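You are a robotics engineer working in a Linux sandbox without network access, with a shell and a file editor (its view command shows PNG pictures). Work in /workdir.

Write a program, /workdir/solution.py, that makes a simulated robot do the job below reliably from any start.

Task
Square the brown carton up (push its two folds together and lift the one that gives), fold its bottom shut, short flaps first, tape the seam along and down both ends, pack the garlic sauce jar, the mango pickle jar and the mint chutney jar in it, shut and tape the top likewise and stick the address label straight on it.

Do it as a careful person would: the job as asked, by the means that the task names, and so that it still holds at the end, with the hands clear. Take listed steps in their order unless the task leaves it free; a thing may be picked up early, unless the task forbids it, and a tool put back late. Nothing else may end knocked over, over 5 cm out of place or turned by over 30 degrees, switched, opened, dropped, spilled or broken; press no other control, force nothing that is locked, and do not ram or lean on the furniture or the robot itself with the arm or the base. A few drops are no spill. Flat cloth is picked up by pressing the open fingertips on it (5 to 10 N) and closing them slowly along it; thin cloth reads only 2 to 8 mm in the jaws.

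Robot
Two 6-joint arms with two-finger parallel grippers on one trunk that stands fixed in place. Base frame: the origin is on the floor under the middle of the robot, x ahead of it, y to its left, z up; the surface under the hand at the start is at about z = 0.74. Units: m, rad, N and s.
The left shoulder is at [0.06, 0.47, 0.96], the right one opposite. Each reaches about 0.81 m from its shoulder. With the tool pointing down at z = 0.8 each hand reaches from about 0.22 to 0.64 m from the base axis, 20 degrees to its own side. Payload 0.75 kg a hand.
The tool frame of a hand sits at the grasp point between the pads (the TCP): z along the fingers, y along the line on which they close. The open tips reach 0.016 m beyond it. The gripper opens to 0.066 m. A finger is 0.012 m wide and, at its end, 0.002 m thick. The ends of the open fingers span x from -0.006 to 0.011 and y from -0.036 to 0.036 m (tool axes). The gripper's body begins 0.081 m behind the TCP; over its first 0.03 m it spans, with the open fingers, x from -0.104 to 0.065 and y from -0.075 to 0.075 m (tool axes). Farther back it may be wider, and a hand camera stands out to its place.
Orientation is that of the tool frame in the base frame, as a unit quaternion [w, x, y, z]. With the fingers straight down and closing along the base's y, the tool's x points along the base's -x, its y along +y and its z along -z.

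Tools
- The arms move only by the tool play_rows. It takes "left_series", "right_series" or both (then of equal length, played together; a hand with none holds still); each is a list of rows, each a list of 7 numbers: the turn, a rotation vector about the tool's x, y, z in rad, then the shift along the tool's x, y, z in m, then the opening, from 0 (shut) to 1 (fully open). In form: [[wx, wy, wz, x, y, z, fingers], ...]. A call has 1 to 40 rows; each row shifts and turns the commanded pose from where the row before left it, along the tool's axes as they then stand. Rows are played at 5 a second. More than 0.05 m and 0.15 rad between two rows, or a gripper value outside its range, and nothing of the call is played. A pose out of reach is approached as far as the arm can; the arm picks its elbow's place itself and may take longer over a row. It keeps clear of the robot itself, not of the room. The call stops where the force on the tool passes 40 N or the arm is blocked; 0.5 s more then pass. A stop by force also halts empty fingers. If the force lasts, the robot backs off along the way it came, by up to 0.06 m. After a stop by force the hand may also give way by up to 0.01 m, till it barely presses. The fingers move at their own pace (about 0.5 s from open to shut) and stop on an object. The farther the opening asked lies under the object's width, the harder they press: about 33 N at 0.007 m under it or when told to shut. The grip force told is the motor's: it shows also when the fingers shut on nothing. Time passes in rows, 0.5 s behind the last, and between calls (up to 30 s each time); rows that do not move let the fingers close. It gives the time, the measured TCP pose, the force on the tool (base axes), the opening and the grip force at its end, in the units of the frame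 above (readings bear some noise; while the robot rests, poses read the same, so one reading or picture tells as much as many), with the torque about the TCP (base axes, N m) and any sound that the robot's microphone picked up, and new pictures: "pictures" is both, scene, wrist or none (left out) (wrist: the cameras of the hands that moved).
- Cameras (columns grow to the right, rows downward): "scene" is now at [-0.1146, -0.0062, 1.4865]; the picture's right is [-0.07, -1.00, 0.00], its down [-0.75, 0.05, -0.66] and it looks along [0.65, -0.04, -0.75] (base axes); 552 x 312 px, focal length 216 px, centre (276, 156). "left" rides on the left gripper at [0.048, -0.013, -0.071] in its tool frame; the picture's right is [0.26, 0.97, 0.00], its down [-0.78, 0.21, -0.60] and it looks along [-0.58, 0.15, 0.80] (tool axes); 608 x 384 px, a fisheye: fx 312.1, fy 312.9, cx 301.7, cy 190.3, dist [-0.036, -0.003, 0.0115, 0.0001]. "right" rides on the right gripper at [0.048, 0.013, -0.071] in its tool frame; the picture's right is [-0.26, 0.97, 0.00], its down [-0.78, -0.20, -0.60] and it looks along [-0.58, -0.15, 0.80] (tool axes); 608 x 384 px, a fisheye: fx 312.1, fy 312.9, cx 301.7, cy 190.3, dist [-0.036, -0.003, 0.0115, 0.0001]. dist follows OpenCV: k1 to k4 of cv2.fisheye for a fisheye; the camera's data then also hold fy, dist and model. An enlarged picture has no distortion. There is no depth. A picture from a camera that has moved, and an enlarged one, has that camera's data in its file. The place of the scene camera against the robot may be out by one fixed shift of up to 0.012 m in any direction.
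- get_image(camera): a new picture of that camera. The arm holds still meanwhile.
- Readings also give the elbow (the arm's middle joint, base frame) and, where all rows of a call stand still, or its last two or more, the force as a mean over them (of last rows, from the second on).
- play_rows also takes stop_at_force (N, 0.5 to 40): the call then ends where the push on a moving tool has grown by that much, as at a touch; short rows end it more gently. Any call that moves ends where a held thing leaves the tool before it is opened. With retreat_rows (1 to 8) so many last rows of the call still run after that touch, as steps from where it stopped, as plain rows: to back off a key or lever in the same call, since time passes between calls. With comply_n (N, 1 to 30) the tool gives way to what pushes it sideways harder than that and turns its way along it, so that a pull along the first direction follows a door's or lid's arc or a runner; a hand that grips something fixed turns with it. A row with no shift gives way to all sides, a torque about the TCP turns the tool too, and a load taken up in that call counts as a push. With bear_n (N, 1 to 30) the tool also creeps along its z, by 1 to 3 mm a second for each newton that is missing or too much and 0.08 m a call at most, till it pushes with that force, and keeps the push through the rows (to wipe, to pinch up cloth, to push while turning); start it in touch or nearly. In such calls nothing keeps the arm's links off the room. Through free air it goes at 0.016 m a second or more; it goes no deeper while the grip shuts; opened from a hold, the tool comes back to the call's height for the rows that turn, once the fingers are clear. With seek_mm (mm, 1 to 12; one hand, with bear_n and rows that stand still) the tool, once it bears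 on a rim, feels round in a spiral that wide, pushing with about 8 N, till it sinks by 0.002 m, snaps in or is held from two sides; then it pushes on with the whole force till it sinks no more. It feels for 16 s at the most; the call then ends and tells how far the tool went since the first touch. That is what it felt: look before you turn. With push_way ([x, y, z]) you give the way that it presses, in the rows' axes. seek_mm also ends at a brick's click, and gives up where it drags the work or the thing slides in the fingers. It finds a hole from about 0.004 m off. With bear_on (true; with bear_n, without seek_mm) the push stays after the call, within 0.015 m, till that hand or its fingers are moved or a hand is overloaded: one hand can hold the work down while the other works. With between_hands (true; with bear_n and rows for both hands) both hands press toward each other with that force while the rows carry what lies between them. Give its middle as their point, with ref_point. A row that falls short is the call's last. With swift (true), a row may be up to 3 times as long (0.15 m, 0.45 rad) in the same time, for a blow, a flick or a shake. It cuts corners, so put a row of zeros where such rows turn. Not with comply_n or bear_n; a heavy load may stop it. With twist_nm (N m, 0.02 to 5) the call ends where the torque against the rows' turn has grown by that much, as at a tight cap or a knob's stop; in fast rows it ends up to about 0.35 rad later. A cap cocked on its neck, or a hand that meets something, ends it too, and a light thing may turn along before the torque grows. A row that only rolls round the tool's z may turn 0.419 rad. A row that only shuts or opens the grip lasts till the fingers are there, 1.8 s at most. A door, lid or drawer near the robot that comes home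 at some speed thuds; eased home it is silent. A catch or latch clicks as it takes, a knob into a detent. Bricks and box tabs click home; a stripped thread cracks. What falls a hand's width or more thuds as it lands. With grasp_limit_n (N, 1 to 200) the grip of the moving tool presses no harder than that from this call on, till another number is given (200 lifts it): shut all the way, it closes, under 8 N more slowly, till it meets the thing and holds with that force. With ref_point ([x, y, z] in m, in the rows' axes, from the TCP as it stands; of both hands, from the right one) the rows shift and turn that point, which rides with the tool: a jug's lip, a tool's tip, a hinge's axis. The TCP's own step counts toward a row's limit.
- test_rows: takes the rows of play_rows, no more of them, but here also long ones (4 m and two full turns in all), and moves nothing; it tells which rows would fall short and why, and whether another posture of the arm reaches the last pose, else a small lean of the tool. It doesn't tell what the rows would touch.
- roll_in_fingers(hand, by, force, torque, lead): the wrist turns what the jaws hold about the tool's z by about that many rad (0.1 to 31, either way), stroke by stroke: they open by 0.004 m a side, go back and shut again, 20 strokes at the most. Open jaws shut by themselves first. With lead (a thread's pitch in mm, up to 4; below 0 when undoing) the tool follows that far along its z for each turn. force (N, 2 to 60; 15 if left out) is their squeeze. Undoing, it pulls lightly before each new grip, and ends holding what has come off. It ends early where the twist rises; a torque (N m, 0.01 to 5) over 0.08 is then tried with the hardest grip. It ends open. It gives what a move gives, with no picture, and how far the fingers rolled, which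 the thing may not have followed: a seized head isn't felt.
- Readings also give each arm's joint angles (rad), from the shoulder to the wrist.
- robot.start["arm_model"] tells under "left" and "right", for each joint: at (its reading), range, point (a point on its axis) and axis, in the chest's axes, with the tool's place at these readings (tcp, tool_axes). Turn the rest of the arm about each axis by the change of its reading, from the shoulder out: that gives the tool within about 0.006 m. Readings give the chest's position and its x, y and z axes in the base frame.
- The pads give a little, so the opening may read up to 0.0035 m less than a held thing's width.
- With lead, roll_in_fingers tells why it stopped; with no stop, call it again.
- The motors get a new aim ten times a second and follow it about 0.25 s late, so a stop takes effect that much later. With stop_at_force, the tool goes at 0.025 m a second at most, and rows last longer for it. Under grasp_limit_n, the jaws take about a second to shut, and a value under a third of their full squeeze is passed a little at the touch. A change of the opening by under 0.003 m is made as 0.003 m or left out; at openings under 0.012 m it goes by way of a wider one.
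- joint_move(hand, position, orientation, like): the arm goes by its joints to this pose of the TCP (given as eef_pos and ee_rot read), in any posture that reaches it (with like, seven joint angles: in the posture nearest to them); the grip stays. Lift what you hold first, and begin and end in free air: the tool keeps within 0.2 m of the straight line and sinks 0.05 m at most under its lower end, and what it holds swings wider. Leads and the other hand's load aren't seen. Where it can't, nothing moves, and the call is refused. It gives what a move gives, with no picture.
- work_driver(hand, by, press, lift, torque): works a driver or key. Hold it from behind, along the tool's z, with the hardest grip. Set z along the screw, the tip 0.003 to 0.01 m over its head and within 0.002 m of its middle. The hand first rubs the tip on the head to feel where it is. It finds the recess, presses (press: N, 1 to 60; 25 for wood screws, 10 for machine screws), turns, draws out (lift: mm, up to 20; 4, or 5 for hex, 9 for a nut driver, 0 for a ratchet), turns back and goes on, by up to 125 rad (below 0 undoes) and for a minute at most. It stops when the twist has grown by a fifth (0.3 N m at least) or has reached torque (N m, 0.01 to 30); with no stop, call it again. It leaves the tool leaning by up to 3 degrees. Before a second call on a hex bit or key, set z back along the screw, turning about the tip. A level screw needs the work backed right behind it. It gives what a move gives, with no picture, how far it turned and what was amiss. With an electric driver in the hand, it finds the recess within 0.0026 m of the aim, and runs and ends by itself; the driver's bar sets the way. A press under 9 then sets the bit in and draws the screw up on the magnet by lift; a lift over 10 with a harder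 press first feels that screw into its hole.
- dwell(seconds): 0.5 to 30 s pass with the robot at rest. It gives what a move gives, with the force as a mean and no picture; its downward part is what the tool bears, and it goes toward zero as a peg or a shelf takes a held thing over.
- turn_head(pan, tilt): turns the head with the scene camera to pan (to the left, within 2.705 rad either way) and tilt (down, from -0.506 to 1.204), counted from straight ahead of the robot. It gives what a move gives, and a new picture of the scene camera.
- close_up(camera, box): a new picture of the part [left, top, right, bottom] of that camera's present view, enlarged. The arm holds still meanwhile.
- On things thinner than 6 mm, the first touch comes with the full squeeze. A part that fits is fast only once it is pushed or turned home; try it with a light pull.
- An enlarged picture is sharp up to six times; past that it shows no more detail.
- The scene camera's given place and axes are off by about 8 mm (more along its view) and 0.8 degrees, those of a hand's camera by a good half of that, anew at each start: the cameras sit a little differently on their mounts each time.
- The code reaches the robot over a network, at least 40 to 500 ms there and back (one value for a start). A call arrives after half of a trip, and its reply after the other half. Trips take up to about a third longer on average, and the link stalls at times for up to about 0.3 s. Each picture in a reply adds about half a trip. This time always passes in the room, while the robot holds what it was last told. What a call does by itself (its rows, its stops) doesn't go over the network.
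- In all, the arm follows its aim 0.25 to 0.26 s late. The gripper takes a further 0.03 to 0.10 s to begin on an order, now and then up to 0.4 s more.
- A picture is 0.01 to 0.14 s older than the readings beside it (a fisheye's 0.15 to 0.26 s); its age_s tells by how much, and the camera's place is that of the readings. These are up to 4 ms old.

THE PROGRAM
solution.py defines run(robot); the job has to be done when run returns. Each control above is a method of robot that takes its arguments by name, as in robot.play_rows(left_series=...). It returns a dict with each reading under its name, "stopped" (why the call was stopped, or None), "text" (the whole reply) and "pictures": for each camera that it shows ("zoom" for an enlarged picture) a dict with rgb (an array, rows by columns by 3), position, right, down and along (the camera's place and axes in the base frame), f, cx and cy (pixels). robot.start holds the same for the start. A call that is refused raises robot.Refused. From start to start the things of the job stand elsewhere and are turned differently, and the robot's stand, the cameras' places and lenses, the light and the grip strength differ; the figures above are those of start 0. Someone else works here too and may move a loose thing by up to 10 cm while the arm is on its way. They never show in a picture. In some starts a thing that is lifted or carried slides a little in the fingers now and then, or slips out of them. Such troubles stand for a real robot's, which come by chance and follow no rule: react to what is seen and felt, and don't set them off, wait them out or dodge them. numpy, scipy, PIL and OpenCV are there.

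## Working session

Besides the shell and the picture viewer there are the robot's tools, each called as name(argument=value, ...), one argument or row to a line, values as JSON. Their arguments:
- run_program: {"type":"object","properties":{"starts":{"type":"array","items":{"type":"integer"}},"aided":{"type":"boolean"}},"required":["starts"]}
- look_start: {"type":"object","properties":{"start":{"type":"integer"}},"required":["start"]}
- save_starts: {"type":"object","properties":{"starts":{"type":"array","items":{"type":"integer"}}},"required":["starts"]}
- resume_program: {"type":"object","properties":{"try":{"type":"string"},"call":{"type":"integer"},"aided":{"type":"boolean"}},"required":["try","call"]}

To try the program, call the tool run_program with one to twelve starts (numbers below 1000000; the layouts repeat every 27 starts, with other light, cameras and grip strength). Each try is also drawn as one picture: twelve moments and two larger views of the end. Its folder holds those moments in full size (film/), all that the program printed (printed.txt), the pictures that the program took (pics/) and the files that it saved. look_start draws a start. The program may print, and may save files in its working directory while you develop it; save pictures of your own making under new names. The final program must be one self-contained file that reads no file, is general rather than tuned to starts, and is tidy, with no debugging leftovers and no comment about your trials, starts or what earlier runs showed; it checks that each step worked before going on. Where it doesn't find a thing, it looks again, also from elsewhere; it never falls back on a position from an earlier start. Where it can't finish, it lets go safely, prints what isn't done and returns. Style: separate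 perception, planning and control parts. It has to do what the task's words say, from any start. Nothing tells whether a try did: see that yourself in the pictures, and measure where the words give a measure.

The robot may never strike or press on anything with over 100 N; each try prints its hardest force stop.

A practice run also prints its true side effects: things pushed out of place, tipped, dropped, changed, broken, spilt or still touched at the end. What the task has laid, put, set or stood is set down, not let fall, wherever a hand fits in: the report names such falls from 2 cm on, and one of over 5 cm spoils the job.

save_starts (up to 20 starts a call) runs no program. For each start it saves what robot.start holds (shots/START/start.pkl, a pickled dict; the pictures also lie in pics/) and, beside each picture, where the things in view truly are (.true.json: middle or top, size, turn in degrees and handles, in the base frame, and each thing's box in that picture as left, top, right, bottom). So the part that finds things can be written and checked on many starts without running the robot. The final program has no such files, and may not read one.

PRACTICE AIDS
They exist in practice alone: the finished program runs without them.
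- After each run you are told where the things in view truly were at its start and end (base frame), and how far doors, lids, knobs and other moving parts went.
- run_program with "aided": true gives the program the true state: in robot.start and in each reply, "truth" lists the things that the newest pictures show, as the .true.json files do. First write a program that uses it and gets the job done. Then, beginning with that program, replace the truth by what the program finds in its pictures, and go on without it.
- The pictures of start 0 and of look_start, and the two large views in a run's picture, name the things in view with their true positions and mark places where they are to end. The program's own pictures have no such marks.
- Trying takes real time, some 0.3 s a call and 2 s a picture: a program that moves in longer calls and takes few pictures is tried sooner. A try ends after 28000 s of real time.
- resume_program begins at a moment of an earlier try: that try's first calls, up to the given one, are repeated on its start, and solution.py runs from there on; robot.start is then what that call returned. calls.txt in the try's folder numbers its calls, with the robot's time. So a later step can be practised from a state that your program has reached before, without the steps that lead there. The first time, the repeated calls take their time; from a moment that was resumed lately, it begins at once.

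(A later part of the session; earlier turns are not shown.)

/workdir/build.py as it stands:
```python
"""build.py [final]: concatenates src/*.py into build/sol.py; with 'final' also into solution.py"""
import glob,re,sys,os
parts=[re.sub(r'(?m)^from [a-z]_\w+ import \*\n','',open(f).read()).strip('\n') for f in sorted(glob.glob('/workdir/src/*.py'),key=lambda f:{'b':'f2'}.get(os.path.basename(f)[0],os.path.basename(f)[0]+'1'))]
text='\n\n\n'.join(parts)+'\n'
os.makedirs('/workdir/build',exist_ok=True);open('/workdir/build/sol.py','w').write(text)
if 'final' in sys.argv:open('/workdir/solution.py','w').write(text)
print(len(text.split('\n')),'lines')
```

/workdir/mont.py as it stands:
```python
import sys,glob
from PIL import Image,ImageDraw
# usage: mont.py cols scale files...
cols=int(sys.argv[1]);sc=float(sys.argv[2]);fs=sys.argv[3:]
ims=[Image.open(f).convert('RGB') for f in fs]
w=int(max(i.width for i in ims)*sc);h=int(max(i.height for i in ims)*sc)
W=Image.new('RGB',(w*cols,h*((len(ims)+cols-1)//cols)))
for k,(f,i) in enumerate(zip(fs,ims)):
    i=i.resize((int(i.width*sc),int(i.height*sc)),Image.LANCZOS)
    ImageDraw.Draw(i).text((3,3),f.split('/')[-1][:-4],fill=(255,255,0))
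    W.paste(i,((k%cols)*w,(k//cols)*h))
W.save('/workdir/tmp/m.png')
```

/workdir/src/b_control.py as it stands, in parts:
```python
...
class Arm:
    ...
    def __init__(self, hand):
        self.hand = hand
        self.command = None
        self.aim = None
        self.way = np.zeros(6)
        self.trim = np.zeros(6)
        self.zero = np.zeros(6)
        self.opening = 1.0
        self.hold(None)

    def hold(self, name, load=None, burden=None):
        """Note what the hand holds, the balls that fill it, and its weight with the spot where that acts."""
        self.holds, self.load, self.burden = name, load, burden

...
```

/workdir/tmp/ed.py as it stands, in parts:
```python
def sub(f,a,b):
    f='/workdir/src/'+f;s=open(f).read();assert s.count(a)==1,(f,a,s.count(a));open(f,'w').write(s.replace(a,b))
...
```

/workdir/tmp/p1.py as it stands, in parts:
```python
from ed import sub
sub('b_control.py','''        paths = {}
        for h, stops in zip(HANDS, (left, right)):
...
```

```bash
cd /workdir/tmp && cat > p2.py <<'E'
from ed import sub
sub('b_control.py','''        self.opening = 1.0
        self.hold(None)
''','''        self.opening = 1.0
        self.sticks = False  # Whether rows have failed to take the wrist through straight.
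        self.hold(None)
''')
E
python3 p2.py; cd ..; python3 build.py; cp tmp/t1.py solution.py
```

```text
2875 lines
```

resume_program(
  try="101_start4001",
  call=275,
)

```text
start 4001: the program ran to its end; ended at 649 s after 39 calls; force stops 1, the hardest at 40 N; side effects: none; picture: runs/102_start4001/film.png
truly, at the start (base frame, m): brown carton middle [0.456, -0.091, 0.742], turned -88.0 degrees; garlic sauce jar middle [0.414, 0.3, 0.782], turned -101.0 degrees; brown carton inside top [0.411, -0.093, 0.813], turned -88.0 degrees; mango pickle jar middle [0.398, 0.222, 0.782], turned -101.0 degrees; mint chutney jar middle [0.382, 0.144, 0.782], turned -101.0 degrees; address label middle [0.523, 0.158, 0.815], turned -84.0 degrees; brown carton left bottom flap middle [0.372, -0.059, 0.748], turned to 0.0 degrees (shut 90.0, open 0.0); preserves board middle [0.398, 0.222, 0.744], turned -101.0 degrees; brown carton front bottom flap middle [0.37, -0.094, 0.742], turned to 0.0 degrees (shut 90.0, open 0.0); brown carton left wall middle [0.455, -0.056, 0.748], turned to 2.0 degrees (shut 90.0, open 0.0); label feeder middle [0.556, 0.162, 0.777], turned -84.0 degrees; brown carton back bottom flap middle [0.374, -0.234, 0.751], turned to 0.0 degrees (shut 90.0, open 0.0); brown carton back wall middle [0.46, -0.231, 0.751], turned to 178.0 degrees (shut 90.0, open 0.0); brown carton left top flap middle [0.537, -0.054, 0.748], turned to 0.0 degrees (shut 90.0, open 0.0); brown carton front top flap middle [0.542, -0.089, 0.742], turned to 0.0 degrees (shut 90.0, open 0.0); red napkin middle [0.578, 0.477, 0.755], its own corners [[0.609, 0.51, 0.741], [0.659, 0.46, 0.741], [0.622, 0.399, 0.741], [0.486, 0.552, 0.741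]], 32% lying open
truly, at the end (base frame, m): brown carton middle [0.302, -0.16, 0.861], turned -70.0 degrees; garlic sauce jar middle [0.414, 0.3, 0.782], turned -101.0 degrees; brown carton inside top [0.369, -0.135, 0.906], turned -70.0 degrees; mango pickle jar middle [0.398, 0.222, 0.782], turned -101.0 degrees; mint chutney jar middle [0.382, 0.144, 0.782], turned -101.0 degrees; address label middle [0.523, 0.158, 0.815], turned -84.0 degrees; brown carton right bottom flap middle [0.394, -0.202, 0.908], turned to 89.9 degrees (shut 90.0, open 0.0); brown carton right wall middle [0.407, -0.236, 0.861], turned to 89.7 degrees (shut 90.0, open 0.0); brown carton front bottom flap middle [0.335, -0.148, 0.912], turned to 90.1 degrees (shut 90.0, open 0.0); brown carton back bottom flap middle [0.403, -0.123, 0.912], turned to 90.2 degrees (shut 90.0, open 0.0); red tape gun middle [0.429, -0.533, 0.769], turned 11.0 degrees; brown carton right top flap middle [0.407, -0.236, 0.779], turned to -0.0 degrees (shut 90.0, open 0.0); striped tea towel middle [-0.034, 0.68, 0.987], its own corners [[0.107, 0.687, 0.862], [-0.168, 0.693, 0.861], [-0.168, 0.671, 0.87], [0.105, 0.675, 0.869]], 6% lying open; brown carton left bottom flap middle [0.344, -0.069, 0.908], turned to 89.9 degrees (shut 90.0, open 0.0); brown carton front top flap middle [0.302, -0.16, 0.775], turned to 0.3 degrees (shut 90.0, open 0.0); preserves board middle [0.398, 0.222, 0.744], turned -101.0 degrees
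truly, parts that move: brown carton left bottom flap turns from 90 (shut) to 0 (open) degrees: 0 at the start, 0 to 90 on the way, 89.9 at the end; brown carton front bottom flap turns from 90 (shut) to 0 (open) degrees: 0 at the start, 0 to 90.3 on the way, 90.1 at the end; brown carton left wall turns from 90 (shut) to 0 (open) degrees: 2 at the start, 2 to 135 on the way, 89.7 at the end; brown carton back bottom flap turns from 90 (shut) to 0 (open) degrees: 0 at the start, -0.6 to 90.3 on the way, 90.2 at the end; brown carton back wall turns from 90 (shut) to 0 (open) degrees: 178 at the start, 45 to 178 on the way, 90.3 at the end; brown carton left top flap turns from 90 (shut) to 0 (open) degrees: 0 at the start, 0 to 0 on the way, 0 at the end; brown carton front top flap turns from 90 (shut) to 0 (open) degrees: 0 at the start, -0.5 to 3.8 on the way, 0.3 at the end; brown carton back top flap turns from 90 (shut) to 0 (open) degrees: 0 at the start, -2.9 to 6.5 on the way, 1.5 at the end
0 [ 0.988  0.634  1.897 -0.213 -1.068  1.492] []
joint_move 0 0 [ 0.988  0.635  1.897 -0.211 -1.07   1.492] []
joint_move 0 0 [ 0.988  0.637  1.897 -0.211 -1.072  1.491] []
joint_move 0 0 [ 0.988  0.637  1.897 -0.211 -1.072  1.491] []
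--- back 0 False
play_rows 1 1 [ 0.99   0.634  1.897 -0.211 -1.073  1.492] []
play_rows 1 0 [ 0.99   0.625  1.895 -0.215 -1.077  1.497] []
play_rows 0 1 [ 0.99   0.625  1.894 -0.215 -1.077  1.497] []
play_rows 10 10 [ 0.958  0.333  2.105 -0.257 -0.99   1.536] []
play_rows 19 19 [ 0.312 -0.648  2.08  -0.051  1.538  0.311] []
--- go
play_rows 19 19 [ 1.033  0.55   2.19  -0.244 -1.18  -0.168] []
OK
--- back 1 False
play_rows 1 1 [ 1.035  0.553  2.19  -0.248 -1.182 -0.168] []
play_rows 1 0 [ 1.035  0.552  2.19  -0.241 -1.175 -0.168] []
play_rows 0 1 [ 1.035  0.552  2.19  -0.241 -1.176 -0.168] []
play_rows 9 9 [ 0.99   0.201  2.382 -0.316 -1.038 -0.098] []
play_rows 18 18 [ 0.316 -0.648  2.084 -0.052  1.538  0.312] []
--- go
play_rows 19 19 [ 1.04   0.559  2.183 -0.234 -1.183 -0.169] []
OK
--- back 2 False
play_rows 1 1 [ 1.04   0.56   2.182 -0.237 -1.183 -0.173] []
play_rows 1 0 [ 1.042  0.56   2.18  -0.237 -1.183 -0.173] []
play_rows 0 1 [ 1.042  0.56   2.18  -0.237 -1.183 -0.173] []
play_rows 9 9 [ 1.002  0.204  2.382 -0.293 -1.038 -0.108] []
play_rows 18 18 [ 0.316 -0.642  2.082 -0.054  1.538  0.312] []
--- go
play_rows 19 19 [ 1.04   0.559  2.187 -0.236 -1.187 -0.175] []
OK
--- back 3 True
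play_rows 1 1 [ 1.04   0.562  2.185 -0.241 -1.189 -0.176] []
play_rows 1 0 [ 1.04   0.562  2.183 -0.241 -1.187 -0.176] []
play_rows 0 1 [ 1.04   0.562  2.183 -0.241 -1.187 -0.176] []
play_rows 9 9 [ 1.     0.206  2.381 -0.298 -1.038 -0.113] []
play_rows 5 0 [ 0.733 -0.141  2.264 -0.168 -0.253  0.033] []
joint_move 0 0 [ 0.723 -0.143  2.262 -0.204  0.244  0.068] []
play_rows 17 17 [ 0.304 -0.646  2.082 -0.047  1.541  0.304] []
--- go
play_rows 9 0 [ 0.719  0.033  2.15  -0.152  0.246  0.023] []
joint_move 0 0 [ 0.724  0.037  2.152 -0.173 -0.243  0.045] []
play_rows 19 19 [ 1.038  0.553  2.197 -0.239 -1.19  -0.175] []
OK
play_rows 1 1 [ 1.038  0.553  2.197 -0.241 -1.192 -0.175] []
play_rows 1 0 [ 1.038  0.553  2.197 -0.241 -1.192 -0.175] []
play_rows 0 1 [ 1.038  0.553  2.197 -0.241 -1.192 -0.175] []
play_rows 9 9 [ 0.995  0.194  2.396 -0.305 -1.044 -0.112] []
play_rows 5 0 [ 0.717 -0.145  2.264 -0.209 -0.246  0.068] []
joint_move 0 0 [ 0.721 -0.147  2.262 -0.223  0.255  0.089] []
play_rows 17 17 [ 0.3   -0.648  2.079 -0.049  1.541  0.297] []
```

```bash
cd /workdir; cp tmp/solution_101.py solution.py
```

```text
(no output)
```

```bash
cd /workdir; head -24 runs/102_start4001/printed.txt | cut -c1-300; sed -n 36,58p src/a_geometry.py >/dev/null; grep -n "^class Station" -A32 src/d_plan.py | cut -d- -f2-
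```

```text
time_s: 568.9
left_eef_pos: [0.3556, -0.0456, 0.9417]
left_ee_rot: [-0.218, 0.065, -0.667, 0.71]
left_wrist_force: [2.6, -6.0, -2.8]
left_torque: [-0.39, -0.07, -0.01]
left_finger_gap: 0.0511
left_grasp_force: 0.0
left_joint angles: [0.988, 0.634, 0.0, 1.895, -0.216, -1.072, 1.494]
left_elbow: [0.184, 0.2819, 1.1671]
right_eef_pos: [0.5216, -0.2181, 0.9289]
right_ee_rot: [-0.158, 0.86, -0.417, -0.249]
right_wrist_force: [-9.9, -4.0, -1.7]
right_torque: [0.14, -0.31, -0.15]
right_finger_gap: 0.0
right_grasp_force: 15.8
right_joint angles: [0.291, 0.745, 0.0, 0.981, 0.572, 1.588, -1.988]
right_elbow: [0.2972, -0.3989, 1.14]
left joints allow a turn about the tool's z of: [4.538, -1.571]
right joints allow a turn about the tool's z of: [4.887, -1.047]
chest position: [-0.0002, 0.0001, 0.9599]
chest axes: [[1.0, 0.0, 0.0001], [0.0, 1.0, 0.0], [-0.0001, 0.0, 1.0]]
head pan, tilt: [-0.099, 0.899]
stops so far: 1, the hardest at 40 N
stopped in row 24 (left hand): the force on the tool passed its limit at 40 N (the readings are from after the stop); the commanded pose is now the measured one
701:class Station:
    """Where a kind of work on the carton goes well (x, y, yaw), the plans that it takes, and how far the carton may jut over the table's edge."""

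    def __init__(self, wish, plans, enough, overhang, upright=True):
        self.wish, self.plans, self.enough, self.overhang, self.upright = wish, plans, enough, overhang, upright

    def merit(self, carton, blocks, edge=0.0):
        """How well the work can be done on the carton where it is."""
        if carton.stands() != self.upright or carton.corners()[..., 0].min() < edge - self.overhang - 0.012:
            return -1.0
        carton = carton.but(square=90.0) if self.upright else carton
        return merit_of(*(functools.partial(plan, carton, blocks) for plan in self.plans))

    def place(self, carton, blocks, edge):
        """The state to bring the carton to, and its merit."""
        roll = 0 if carton.stands() else -90 if carton.flat() else 180

        def merit(goal):
            work = self.merit(goal.upright(), blocks)
            return work if work <= 0 else min(work, 2 * merit_of(lambda: plan_move(carton, goal, blocks)))

        return best_place(places_round(carton, self.wish, roll, blocks, edge, self.overhang), merit, self.enough)


def plan_raising(carton, blocks):
    """A way for standing the carton up after it has been squared where it lies."""
    tube = carton.but(square=86.0, K=shifted(carton.K, 0.015 * carton.K[:3, 0])).rested()
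    return plan_pinch(tube.path_to(tube.placed(FOLDING.wish, FOLDING.wish[2], 180), -90), (4 + NEAR,), (0.0,), blocks[:1])[:1]


def plan_laying(carton, blocks):
    """Ways for laying the carton on its side, wherever there will be room for it."""
    return plan_roll(carton.path_to(carton.placed(LYING, LYING[2], -90), -90), blocks[:1])
```

```bash
cd /workdir; python3 build.py final && cp solution.py tmp/solution_103.py && python3 -m py_compile solution.py && awk 'length>150' solution.py | wc -l; diff tmp/solution_101.py solution.py | grep -c '^[<>]'
```

```text
2875 lines
0
19
```

run_program(
  starts=[4028,4033,4036,4040,4044,4049],
  aided=false,
)

```text
start 4028: the program ran to its end; ended at 1189 s after 601 calls; force stops 0; side effects: none; picture: runs/103_start4028/film.png
truly, at the start (base frame, m): brown carton middle [0.456, -0.092, 0.742], turned -88.0 degrees; garlic sauce jar middle [0.414, 0.3, 0.782], turned -101.0 degrees; brown carton inside top [0.411, -0.093, 0.813], turned -88.0 degrees; mango pickle jar middle [0.398, 0.222, 0.782], turned -101.0 degrees; mint chutney jar middle [0.382, 0.143, 0.782], turned -101.0 degrees; address label middle [0.523, 0.158, 0.815], turned -84.0 degrees; preserves board middle [0.398, 0.222, 0.744], turned -101.0 degrees; label feeder middle [0.556, 0.162, 0.777], turned -84.0 degrees; brown carton left bottom flap middle [0.372, -0.059, 0.748], turned to 0.0 degrees (shut 90.0, open 0.0); brown carton front bottom flap middle [0.37, -0.094, 0.742], turned to 0.0 degrees (shut 90.0, open 0.0); brown carton left wall middle [0.455, -0.057, 0.748], turned to 2.0 degrees (shut 90.0, open 0.0); brown carton back bottom flap middle [0.374, -0.234, 0.751], turned to 0.0 degrees (shut 90.0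, open 0.0); brown carton back wall middle [0.46, -0.232, 0.751], turned to 178.0 degrees (shut 90.0, open 0.0); brown carton left top flap middle [0.537, -0.054, 0.748], turned to 0.0 degrees (shut 90.0, open 0.0); brown carton front top flap middle [0.542, -0.089, 0.742], turned to 0.0 degrees (shut 90.0, open 0.0); red napkin middle [0.578, 0.476, 0.755], its own corners [[0.609, 0.51, 0.741], [0.659, 0.46, 0.741], [0.622, 0.398, 0.741], [0.486, 0.552, 0.741]], 32% lying open
truly, at the end (base frame, m): brown carton middle [0.444, -0.079, 0.792], turned -46.0 degrees; garlic sauce jar middle [0.384, -0.061, 0.78], turned 105.0 degrees; address label middle [0.419, -0.105, 0.845], turned -135.0 degrees; brown carton back top flap middle [0.367, -0.156, 0.843], turned to 89.8 degrees (shut 90.0, open 0.0); red tape gun middle [0.436, -0.413, 0.769], turned 14.0 degrees; brown carton back wall middle [0.342, -0.181, 0.792], turned to 90.7 degrees (shut 90.0, open 0.0); brown carton right top flap middle [0.442, -0.181, 0.839], turned to 89.9 degrees (shut 90.0, open 0.0); striped tea towel middle [-0.034, 0.68, 0.987], its own corners [[0.107, 0.687, 0.862], [-0.168, 0.693, 0.861], [-0.168, 0.671, 0.87], [0.106, 0.675, 0.869]], 6% lying open; preserves board middle [0.398, 0.221, 0.744], turned -101.0 degrees; brown carton right wall middle [0.467, -0.207, 0.792], turned to 89.3 degrees (shut 90.0, open 0.0); brown carton left top flap middle [0.343, -0.079, 0.839], turned to 89.9 degrees (shut 90.0, open 0.0); brown carton front top flap middle [0.418, -0.104, 0.843], turned to 90.3 degrees (shut 90.0, open 0.0)
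truly, parts that move: brown carton left bottom flap turns from 90 (shut) to 0 (open) degrees: 0 at the start, 0 to 90 on the way, 89.7 at the end; brown carton front bottom flap turns from 90 (shut) to 0 (open) degrees: 0 at the start, 0 to 90.3 on the way, 90 at the end; brown carton left wall turns from 90 (shut) to 0 (open) degrees: 2 at the start, 2 to 135 on the way, 89.3 at the end; brown carton back bottom flap turns from 90 (shut) to 0 (open) degrees: 0 at the start, -0.7 to 90.3 on the way, 90 at the end; brown carton back wall turns from 90 (shut) to 0 (open) degrees: 178 at the start, 45 to 178 on the way, 90.7 at the end; brown carton left top flap turns from 90 (shut) to 0 (open) degrees: 0 at the start, 0 to 90 on the way, 89.9 at the end; brown carton front top flap turns from 90 (shut) to 0 (open) degrees: 0 at the start, -0.3 to 90.3 on the way, 90.3 at the end; brown carton right bottom flap turns from 90 (shut) to 0 (open) degrees: -0 at the start, -0.5 to 90 on the way, 89.7 at the end
The carton is packed, taped and labelled.

start 4033: the program ran to its end; ended at 1442 s after 696 calls; force stops 0; side effects: none; picture: runs/103_start4033/film.png
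truly, at the start (base frame, m): brown carton middle [0.439, -0.092, 0.742], turned -77.0 degrees; garlic sauce jar middle [0.338, 0.385, 0.782], turned -93.0 degrees; brown carton inside top [0.395, -0.103, 0.813], turned -77.0 degrees; mango pickle jar middle [0.334, 0.306, 0.782], turned -93.0 degrees; mint chutney jar middle [0.33, 0.226, 0.782], turned -93.0 degrees; address label middle [0.504, 0.174, 0.815], turned -104.0 degrees; brown carton left bottom flap middle [0.35, -0.077, 0.748], turned to 0.0 degrees (shut 90.0, open 0.0); brown carton front bottom flap middle [0.355, -0.112, 0.742], turned to 0.0 degrees (shut 90.0, open 0.0); brown carton left wall middle [0.431, -0.058, 0.748], turned to 2.0 degrees (shut 90.0, open 0.0); preserves board middle [0.334, 0.306, 0.744], turned -93.0 degrees; brown carton left top flap middle [0.511, -0.039, 0.748], turned to 0.0 degrees (shut 90.0, open 0.0); brown carton back bottom flap middle [0.387, -0.249, 0.751], turned to 0.0 degrees (shut 90.0, open 0.0); brown carton front top flap middle [0.523, -0.072, 0.742], turned to 0.0 degrees (shut 90.0, open 0.0); brown carton back wall middle [0.471, -0.228, 0.751], turned to 178.0 degrees (shut 90.0, open 0.0); label feeder middle [0.536, 0.166, 0.777], turned -104.0 degrees; brown carton back top flap middle [0.555, -0.208, 0.751], turned to 0.0 degrees (shut 90.0, open 0.0)
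truly, at the end (base frame, m): brown carton middle [0.447, -0.083, 0.792], turned -45.0 degrees; garlic sauce jar middle [0.384, -0.076, 0.78], turned 80.0 degrees; address label middle [0.424, -0.11, 0.845], turned -135.0 degrees; preserves board middle [0.334, 0.305, 0.744], turned -93.0 degrees; red tape gun middle [0.417, -0.427, 0.769], turned -7.0 degrees; brown carton back top flap middle [0.372, -0.161, 0.843], turned to 89.8 degrees (shut 90.0, open 0.0); brown carton back wall middle [0.346, -0.186, 0.792], turned to 90.6 degrees (shut 90.0, open 0.0); brown carton right top flap middle [0.447, -0.185, 0.839], turned to 90.0 degrees (shut 90.0, open 0.0); brown carton right wall middle [0.472, -0.21, 0.792], turned to 89.4 degrees (shut 90.0, open 0.0); brown carton left top flap middle [0.346, -0.084, 0.839], turned to 90.0 degrees (shut 90.0, open 0.0); brown carton front top flap middle [0.422, -0.109, 0.843], turned to 90.3 degrees (shut 90.0, open 0.0)
truly, parts that move: brown carton left bottom flap turns from 90 (shut) to 0 (open) degrees: 0 at the start, 0 to 90 on the way, 89.7 at the end; brown carton front bottom flap turns from 90 (shut) to 0 (open) degrees: 0 at the start, 0 to 90.3 on the way, 90 at the end; brown carton left wall turns from 90 (shut) to 0 (open) degrees: 2 at the start, 2 to 135 on the way, 89.4 at the end; brown carton left top flap turns from 90 (shut) to 0 (open) degrees: 0 at the start, 0 to 90 on the way, 90 at the end; brown carton back bottom flap turns from 90 (shut) to 0 (open) degrees: 0 at the start, 0 to 90.3 on the way, 90 at the end; brown carton front top flap turns from 90 (shut) to 0 (open) degrees: 0 at the start, -0.6 to 90.3 on the way, 90.3 at the end; brown carton back wall turns from 90 (shut) to 0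 (open) degrees: 178 at the start, 45 to 178 on the way, 90.6 at the end; brown carton back top flap turns from 90 (shut) to 0 (open) degrees: 0 at the start, -3.3 to 90.3 on the way, 89.8 at the end
Trouble in packing the jars: the mango pickle jar is not to be seen
The carton is packed, taped and labelled.

start 4036: the program ran to its end; ended at 1133 s after 609 calls; force stops 0; side effects: none; picture: runs/103_start4036/film.png
truly, at the start (base frame, m): brown carton middle [0.461, -0.12, 0.742], turned -102.0 degrees; garlic sauce jar middle [0.386, 0.233, 0.782], turned 71.0 degrees; brown carton inside top [0.418, -0.11, 0.813], turned -102.0 degrees; mango pickle jar middle [0.411, 0.309, 0.782], turned 71.0 degrees; mint chutney jar middle [0.437, 0.384, 0.782], turned 71.0 degrees; address label middle [0.562, 0.186, 0.815], turned -87.0 degrees; preserves board middle [0.411, 0.309, 0.744], turned 71.0 degrees; label feeder middle [0.595, 0.187, 0.777], turned -87.0 degrees; brown carton left bottom flap middle [0.388, -0.068, 0.748], turned to 0.0 degrees (shut 90.0, open 0.0); brown carton front bottom flap middle [0.377, -0.101, 0.742], turned to 0.0 degrees (shut 90.0, open 0.0); brown carton back bottom flap middle [0.347, -0.238, 0.751], turned to 0.0 degrees (shut 90.0, open 0.0); brown carton left wall middle [0.469, -0.085, 0.748], turned to 2.0 degrees (shut 90.0, open 0.0); brown carton back wall middle [0.431, -0.256, 0.751], turned to 178.0 degrees (shut 90.0, open 0.0); brown carton left top flap middle [0.549, -0.103, 0.748], turned to 0.0 degrees (shut 90.0, open 0.0); red napkin middle [0.628, 0.427, 0.755], its own corners [[0.659, 0.46, 0.741], [0.709, 0.41, 0.741], [0.672, 0.349, 0.741], [0.536, 0.502, 0.741]],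 32% lying open; brown carton front top flap middle [0.545, -0.138, 0.742], turned to 0.0 degrees (shut 90.0, open 0.0)
truly, at the end (base frame, m): brown carton middle [0.437, -0.082, 0.792], turned -44.0 degrees; mint chutney jar middle [0.375, -0.074, 0.78], turned 126.0 degrees; address label middle [0.41, -0.11, 0.845], turned -133.0 degrees; striped tea towel middle [0.016, 0.63, 0.987], its own corners [[0.157, 0.637, 0.862], [-0.118, 0.643, 0.861], [-0.118, 0.621, 0.87], [0.155, 0.625, 0.869]], 6% lying open; brown carton back top flap middle [0.361, -0.16, 0.843], turned to 89.9 degrees (shut 90.0, open 0.0); brown carton back wall middle [0.337, -0.186, 0.792], turned to 89.5 degrees (shut 90.0, open 0.0); brown carton right top flap middle [0.438, -0.183, 0.839], turned to 89.9 degrees (shut 90.0, open 0.0); preserves board middle [0.412, 0.309, 0.744], turned 71.0 degrees; red tape gun middle [0.462, -0.459, 0.769], turned 6.0 degrees; brown carton right wall middle [0.464, -0.208, 0.792], turned to 90.5 degrees (shut 90.0, open 0.0); brown carton left top flap middle [0.335, -0.085, 0.839], turned to 89.9 degrees (shut 90.0, open 0.0); brown carton front top flap middle [0.412, -0.108, 0.843], turned to 90.3 degrees (shut 90.0, open 0.0)
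truly, parts that move: brown carton left bottom flap turns from 90 (shut) to 0 (open) degrees: 0 at the start, 0 to 90 on the way, 89.7 at the end; brown carton front bottom flap turns from 90 (shut) to 0 (open) degrees: 0 at the start, 0 to 90.3 on the way, 90 at the end; brown carton back bottom flap turns from 90 (shut) to 0 (open) degrees: 0 at the start, 0 to 90.3 on the way, 90 at the end; brown carton left wall turns from 90 (shut) to 0 (open) degrees: 2 at the start, 2 to 135 on the way, 90.5 at the end; brown carton back wall turns from 90 (shut) to 0 (open) degrees: 178 at the start, 45 to 178 on the way, 89.5 at the end; brown carton left top flap turns from 90 (shut) to 0 (open) degrees: 0 at the start, 0 to 90 on the way, 89.9 at the end; brown carton front top flap turns from 90 (shut) to 0 (open) degrees: 0 at the start, -0.8 to 90.3 on the way, 90.3 at the end; brown carton back top flap turns from 90 (shut) to 0 (open) degrees: 0 at the start, -2.1 to 90.3 on the way, 89.9 at the end
Trouble in packing the jars: the mango pickle jar is not to be seen
The carton is packed, taped and labelled.

start 4040: the program ran to its end; ended at 1074 s after 558 calls; force stops 0; side effects: none; picture: runs/103_start4040/film.png
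truly, at the start (base frame, m): brown carton middle [0.471, -0.099, 0.742], turned -62.0 degrees; garlic sauce jar middle [0.416, 0.319, 0.782], turned -101.0 degrees; brown carton inside top [0.431, -0.12, 0.813], turned -62.0 degrees; mango pickle jar middle [0.401, 0.241, 0.782], turned -101.0 degrees; mint chutney jar middle [0.385, 0.162, 0.782], turned -101.0 degrees; address label middle [0.571, 0.152, 0.815], turned -80.0 degrees; brown carton left bottom flap middle [0.381, -0.107, 0.748], turned to 0.0 degrees (shut 90.0, open 0.0); brown carton front bottom flap middle [0.394, -0.14, 0.742], turned to 0.0 degrees (shut 90.0, open 0.0); brown carton left wall middle [0.454, -0.068, 0.748], turned to 2.0 degrees (shut 90.0, open 0.0); brown carton left top flap middle [0.527, -0.03, 0.748], turned to 0.0 degrees (shut 90.0, open 0.0); brown carton back bottom flap middle [0.46, -0.263, 0.751], turned to 0.0 degrees (shut 90.0, open 0.0); brown carton front top flap middle [0.547, -0.059, 0.742], turned to 0.0 degrees (shut 90.0, open 0.0); brown carton back wall middle [0.536, -0.223, 0.751], turned to 178.0 degrees (shut 90.0, open 0.0); preserves board middle [0.401, 0.241, 0.744], turned -101.0 degrees; brown carton back top flap middle [0.612, -0.183, 0.751], turned to 0.0 degrees (shut 90.0, open 0.0); label feeder middle [0.604, 0.158, 0.777], turned -80.0 degrees
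truly, at the end (base frame, m): brown carton middle [0.438, -0.081, 0.792], turned -46.0 degrees; garlic sauce jar middle [0.378, -0.064, 0.78], turned -33.0 degrees; address label middle [0.41, -0.107, 0.845], turned -136.0 degrees; striped tea towel middle [0.016, 0.63, 0.987], its own corners [[0.157, 0.637, 0.862], [-0.118, 0.643, 0.861], [-0.118, 0.621, 0.87], [0.155, 0.625, 0.869]], 6% lying open; brown carton back top flap middle [0.361, -0.156, 0.843], turned to 89.9 degrees (shut 90.0, open 0.0); brown carton back wall middle [0.335, -0.181, 0.792], turned to 90.5 degrees (shut 90.0, open 0.0); brown carton right top flap middle [0.436, -0.182, 0.839], turned to 89.9 degrees (shut 90.0, open 0.0); preserves board middle [0.401, 0.241, 0.744], turned -101.0 degrees; red tape gun middle [0.487, -0.47, 0.769], turned 11.0 degrees; brown carton right wall middle [0.461, -0.208, 0.792], turned to 89.5 degrees (shut 90.0, open 0.0); brown carton left top flap middle [0.337, -0.08, 0.839], turned to 89.9 degrees (shut 90.0, open 0.0); brown carton front top flap middle [0.412, -0.105, 0.843], turned to 90.2 degrees (shut 90.0, open 0.0)
truly, parts that move: brown carton left bottom flap turns from 90 (shut) to 0 (open) degrees: 0 at the start, 0 to 90 on the way, 89.7 at the end; brown carton front bottom flap turns from 90 (shut) to 0 (open) degrees: 0 at the start, 0 to 90.3 on the way, 90 at the end; brown carton left wall turns from 90 (shut) to 0 (open) degrees: 2 at the start, 2 to 135 on the way, 89.5 at the end; brown carton left top flap turns from 90 (shut) to 0 (open) degrees: 0 at the start, 0 to 90 on the way, 89.9 at the end; brown carton back bottom flap turns from 90 (shut) to 0 (open) degrees: 0 at the start, -1.4 to 90.3 on the way, 90 at the end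; brown carton front top flap turns from 90 (shut) to 0 (open) degrees: 0 at the start, -0.7 to 90.3 on the way, 90.2 at the end; brown carton back wall turns from 90 (shut) to 0 (open) degrees: 178 at the start, 45 to 178 on the way, 90.5 at the end; brown carton back top flap turns from 90 (shut) to 0 (open) degrees: 0 at the start, -2.7 to 90.3 on the way, 89.9 at the end
The carton is packed, taped and labelled.

start 4044: the program ran to its end; ended at 1089 s after 540 calls; force stops 0; side effects: none; picture: runs/103_start4044/film.png
truly, at the start (base frame, m): brown carton middle [0.412, -0.125, 0.742], turned -65.0 degrees; garlic sauce jar middle [0.378, 0.33, 0.782], turned -88.0 degrees; brown carton inside top [0.372, -0.144, 0.813], turned -65.0 degrees; mango pickle jar middle [0.381, 0.25, 0.782], turned -88.0 degrees; mint chutney jar middle [0.383, 0.17, 0.782], turned -88.0 degrees; address label middle [0.529, 0.181, 0.815], turned -104.0 degrees; brown carton left wall middle [0.397, -0.094, 0.748], turned to 2.0 degrees (shut 90.0, open 0.0); brown carton left bottom flap middle [0.323, -0.128, 0.748], turned to 0.0 degrees (shut 90.0, open 0.0); brown carton left top flap middle [0.472, -0.059, 0.748], turned to 0.0 degrees (shut 90.0, open 0.0); brown carton front bottom flap middle [0.334, -0.162, 0.742], turned to 0.0 degrees (shut 90.0, open 0.0); brown carton front top flap middle [0.49, -0.089, 0.742], turned to 0.0 degrees (shut 90.0, open 0.0); preserves board middle [0.381, 0.25, 0.744], turned -88.0 degrees; brown carton back wall middle [0.471, -0.252, 0.751], turned to 178.0 degrees (shut 90.0, open 0.0); brown carton back bottom flap middle [0.393, -0.289, 0.751], turned to 0.0 degrees (shut 90.0, open 0.0);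 brown carton back top flap middle [0.549, -0.216, 0.751], turned to 0.0 degrees (shut 90.0, open 0.0); label feeder middle [0.561, 0.174, 0.777], turned -104.0 degrees
truly, at the end (base frame, m): brown carton middle [0.441, -0.081, 0.792], turned -45.0 degrees; garlic sauce jar middle [0.378, -0.069, 0.78], turned 102.0 degrees; address label middle [0.416, -0.109, 0.845], turned -134.0 degrees; striped tea towel middle [-0.034, 0.63, 0.987], its own corners [[0.107, 0.637, 0.862], [-0.168, 0.643, 0.861], [-0.168, 0.621, 0.87], [0.105, 0.625, 0.869]], 6% lying open; brown carton back top flap middle [0.365, -0.159, 0.843], turned to 89.9 degrees (shut 90.0, open 0.0); red tape gun middle [0.43, -0.472, 0.769], turned 4.0 degrees; brown carton back wall middle [0.34, -0.184, 0.792], turned to 90.4 degrees (shut 90.0, open 0.0); brown carton right top flap middle [0.441, -0.183, 0.839], turned to 89.9 degrees (shut 90.0, open 0.0); preserves board middle [0.38, 0.249, 0.744], turned -88.0 degrees; brown carton right wall middle [0.466, -0.208, 0.792], turned to 89.6 degrees (shut 90.0, open 0.0); brown carton left top flap middle [0.34, -0.082, 0.839], turned to 89.9 degrees (shut 90.0, open 0.0); brown carton front top flap middle [0.416, -0.107, 0.843], turned to 90.2 degrees (shut 90.0, open 0.0)
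truly, parts that move: brown carton left wall turns from 90 (shut) to 0 (open) degrees: 2 at the start, 2 to 135 on the way, 89.6 at the end; brown carton left bottom flap turns from 90 (shut) to 0 (open) degrees: 0 at the start, 0 to 90 on the way, 89.7 at the end; brown carton left top flap turns from 90 (shut) to 0 (open) degrees: 0 at the start, 0 to 90 on the way, 89.9 at the end; brown carton front bottom flap turns from 90 (shut) to 0 (open) degrees: 0 at the start, 0 to 90.3 on the way, 90 at the end; brown carton front top flap turns from 90 (shut) to 0 (open) degrees: 0 at the start, -1.5 to 90.3 on the way, 90.2 at the end; brown carton back wall turns from 90 (shut) to 0 (open) degrees: 178 at the start, 45 to 178 on the way, 90.4 at the end; brown carton back bottom flap turns from 90 (shut) to 0 (open) degrees: 0 at the start, -1 to 90.3 on the way, 90 at the end; brown carton back top flap turns from 90 (shut) to 0 (open) degrees: 0 at the start, -2.2 to 90.3 on the way, 89.9 at the end
Trouble in taping the bottom: the tape gun has slipped out of the right hand
The carton is packed, taped and labelled.

start 4049: the program ran to its end; ended at 1135 s after 605 calls; force stops 0; side effects: none; picture: runs/103_start4049/film.png
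truly, at the start (base frame, m): brown carton middle [0.416, -0.14, 0.742], turned -125.0 degrees; garlic sauce jar middle [0.322, 0.213, 0.782], turned -64.0 degrees; brown carton inside top [0.379, -0.115, 0.813], turned -125.0 degrees; mango pickle jar middle [0.357, 0.141, 0.782], turned -64.0 degrees; mint chutney jar middle [0.392, 0.069, 0.782], turned -64.0 degrees; address label middle [0.538, 0.215, 0.815], turned -124.0 degrees; preserves board middle [0.357, 0.141, 0.744], turned -64.0 degrees; brown carton front bottom flap middle [0.345, -0.091, 0.742], turned to 0.0 degrees (shut 90.0, open 0.0); brown carton back bottom flap middle [0.265, -0.206, 0.751], turned to 0.0 degrees (shut 90.0, open 0.0); brown carton left bottom flap middle [0.368, -0.065, 0.748], turned to 0.0 degrees (shut 90.0, open 0.0); brown carton back wall middle [0.336, -0.255, 0.751], turned to 178.0 degrees (shut 90.0, open 0.0); brown carton left wall middle [0.436, -0.112, 0.748], turned to 2.0 degrees (shut 90.0, open 0.0); brown carton front top flap middle [0.487, -0.19, 0.742], turned to 0.0 degrees (shut 90.0, open 0.0); brown carton left top flap middle [0.504, -0.159, 0.748], turned to 0.0 degrees (shut 90.0, open 0.0); brown carton back top flap middle [0.407, -0.305, 0.751], turned to 0.0 degrees (shut 90.0, open 0.0); label feeder middle [0.566, 0.196, 0.777], turned -124.0 degrees
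truly, at the end (base frame, m): brown carton middle [0.439, -0.082, 0.792], turned -47.0 degrees; garlic sauce jar middle [0.378, -0.069, 0.78], turned 72.0 degrees; address label middle [0.409, -0.108, 0.845], turned -138.0 degrees; striped tea towel middle [-0.034, 0.63, 0.987], its own corners [[0.107, 0.637, 0.862], [-0.168, 0.643, 0.861], [-0.168, 0.621, 0.87], [0.106, 0.625, 0.869]], 6% lying open; brown carton back top flap middle [0.361, -0.157, 0.843], turned to 89.9 degrees (shut 90.0, open 0.0); red tape gun middle [0.434, -0.459, 0.769], turned -11.0 degrees; brown carton back wall middle [0.335, -0.182, 0.792], turned to 90.4 degrees (shut 90.0, open 0.0); brown carton right top flap middle [0.436, -0.184, 0.839], turned to 89.9 degrees (shut 90.0, open 0.0); brown carton right wall middle [0.46, -0.21, 0.792], turned to 89.6 degrees (shut 90.0, open 0.0); brown carton front top flap middle [0.413, -0.107, 0.843], turned to 90.2 degrees (shut 90.0, open 0.0); brown carton left top flap middle [0.339, -0.08, 0.839], turned to 89.9 degrees (shut 90.0, open 0.0); preserves board middle [0.357, 0.142, 0.744], turned -64.0 degrees
truly, parts that move: brown carton front bottom flap turns from 90 (shut) to 0 (open) degrees: 0 at the start, -0.2 to 90.3 on the way, 90 at the end; brown carton back bottom flap turns from 90 (shut) to 0 (open) degrees: 0 at the start, -0.3 to 90.3 on the way, 90 at the end; brown carton left bottom flap turns from 90 (shut) to 0 (open) degrees: 0 at the start, 0 to 90 on the way, 89.7 at the end; brown carton back wall turns from 90 (shut) to 0 (open) degrees: 178 at the start, 45 to 178 on the way, 90.4 at the end; brown carton left wall turns from 90 (shut) to 0 (open) degrees: 2 at the start, 2 to 135 on the way, 89.6 at the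 end; brown carton front top flap turns from 90 (shut) to 0 (open) degrees: 0 at the start, -1.5 to 90.3 on the way, 90.2 at the end; brown carton left top flap turns from 90 (shut) to 0 (open) degrees: 0 at the start, 0 to 90 on the way, 89.9 at the end; brown carton back top flap turns from 90 (shut) to 0 (open) degrees: 0 at the start, -1.6 to 90.3 on the way, 89.9 at the end
The carton is packed, taped and labelled.
```

```bash
cd /workdir; files=""; for d in runs/103_start*; do files="$files $(ls $d/pics/*_zoom.png | sort -t/ -k4 -n | tail -1)"; done; python3 mont.py 3 0.75 $files; cp tmp/m.png tmp/m103.png; cmp solution.py tmp/solution_103.py
```

```text
(no output)
```

View /workdir/tmp/m103.png

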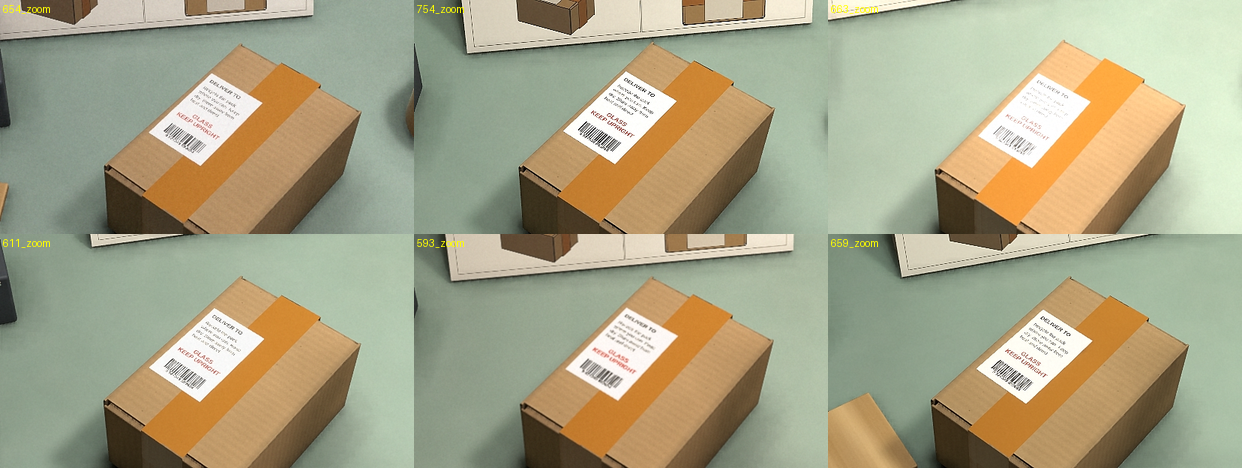

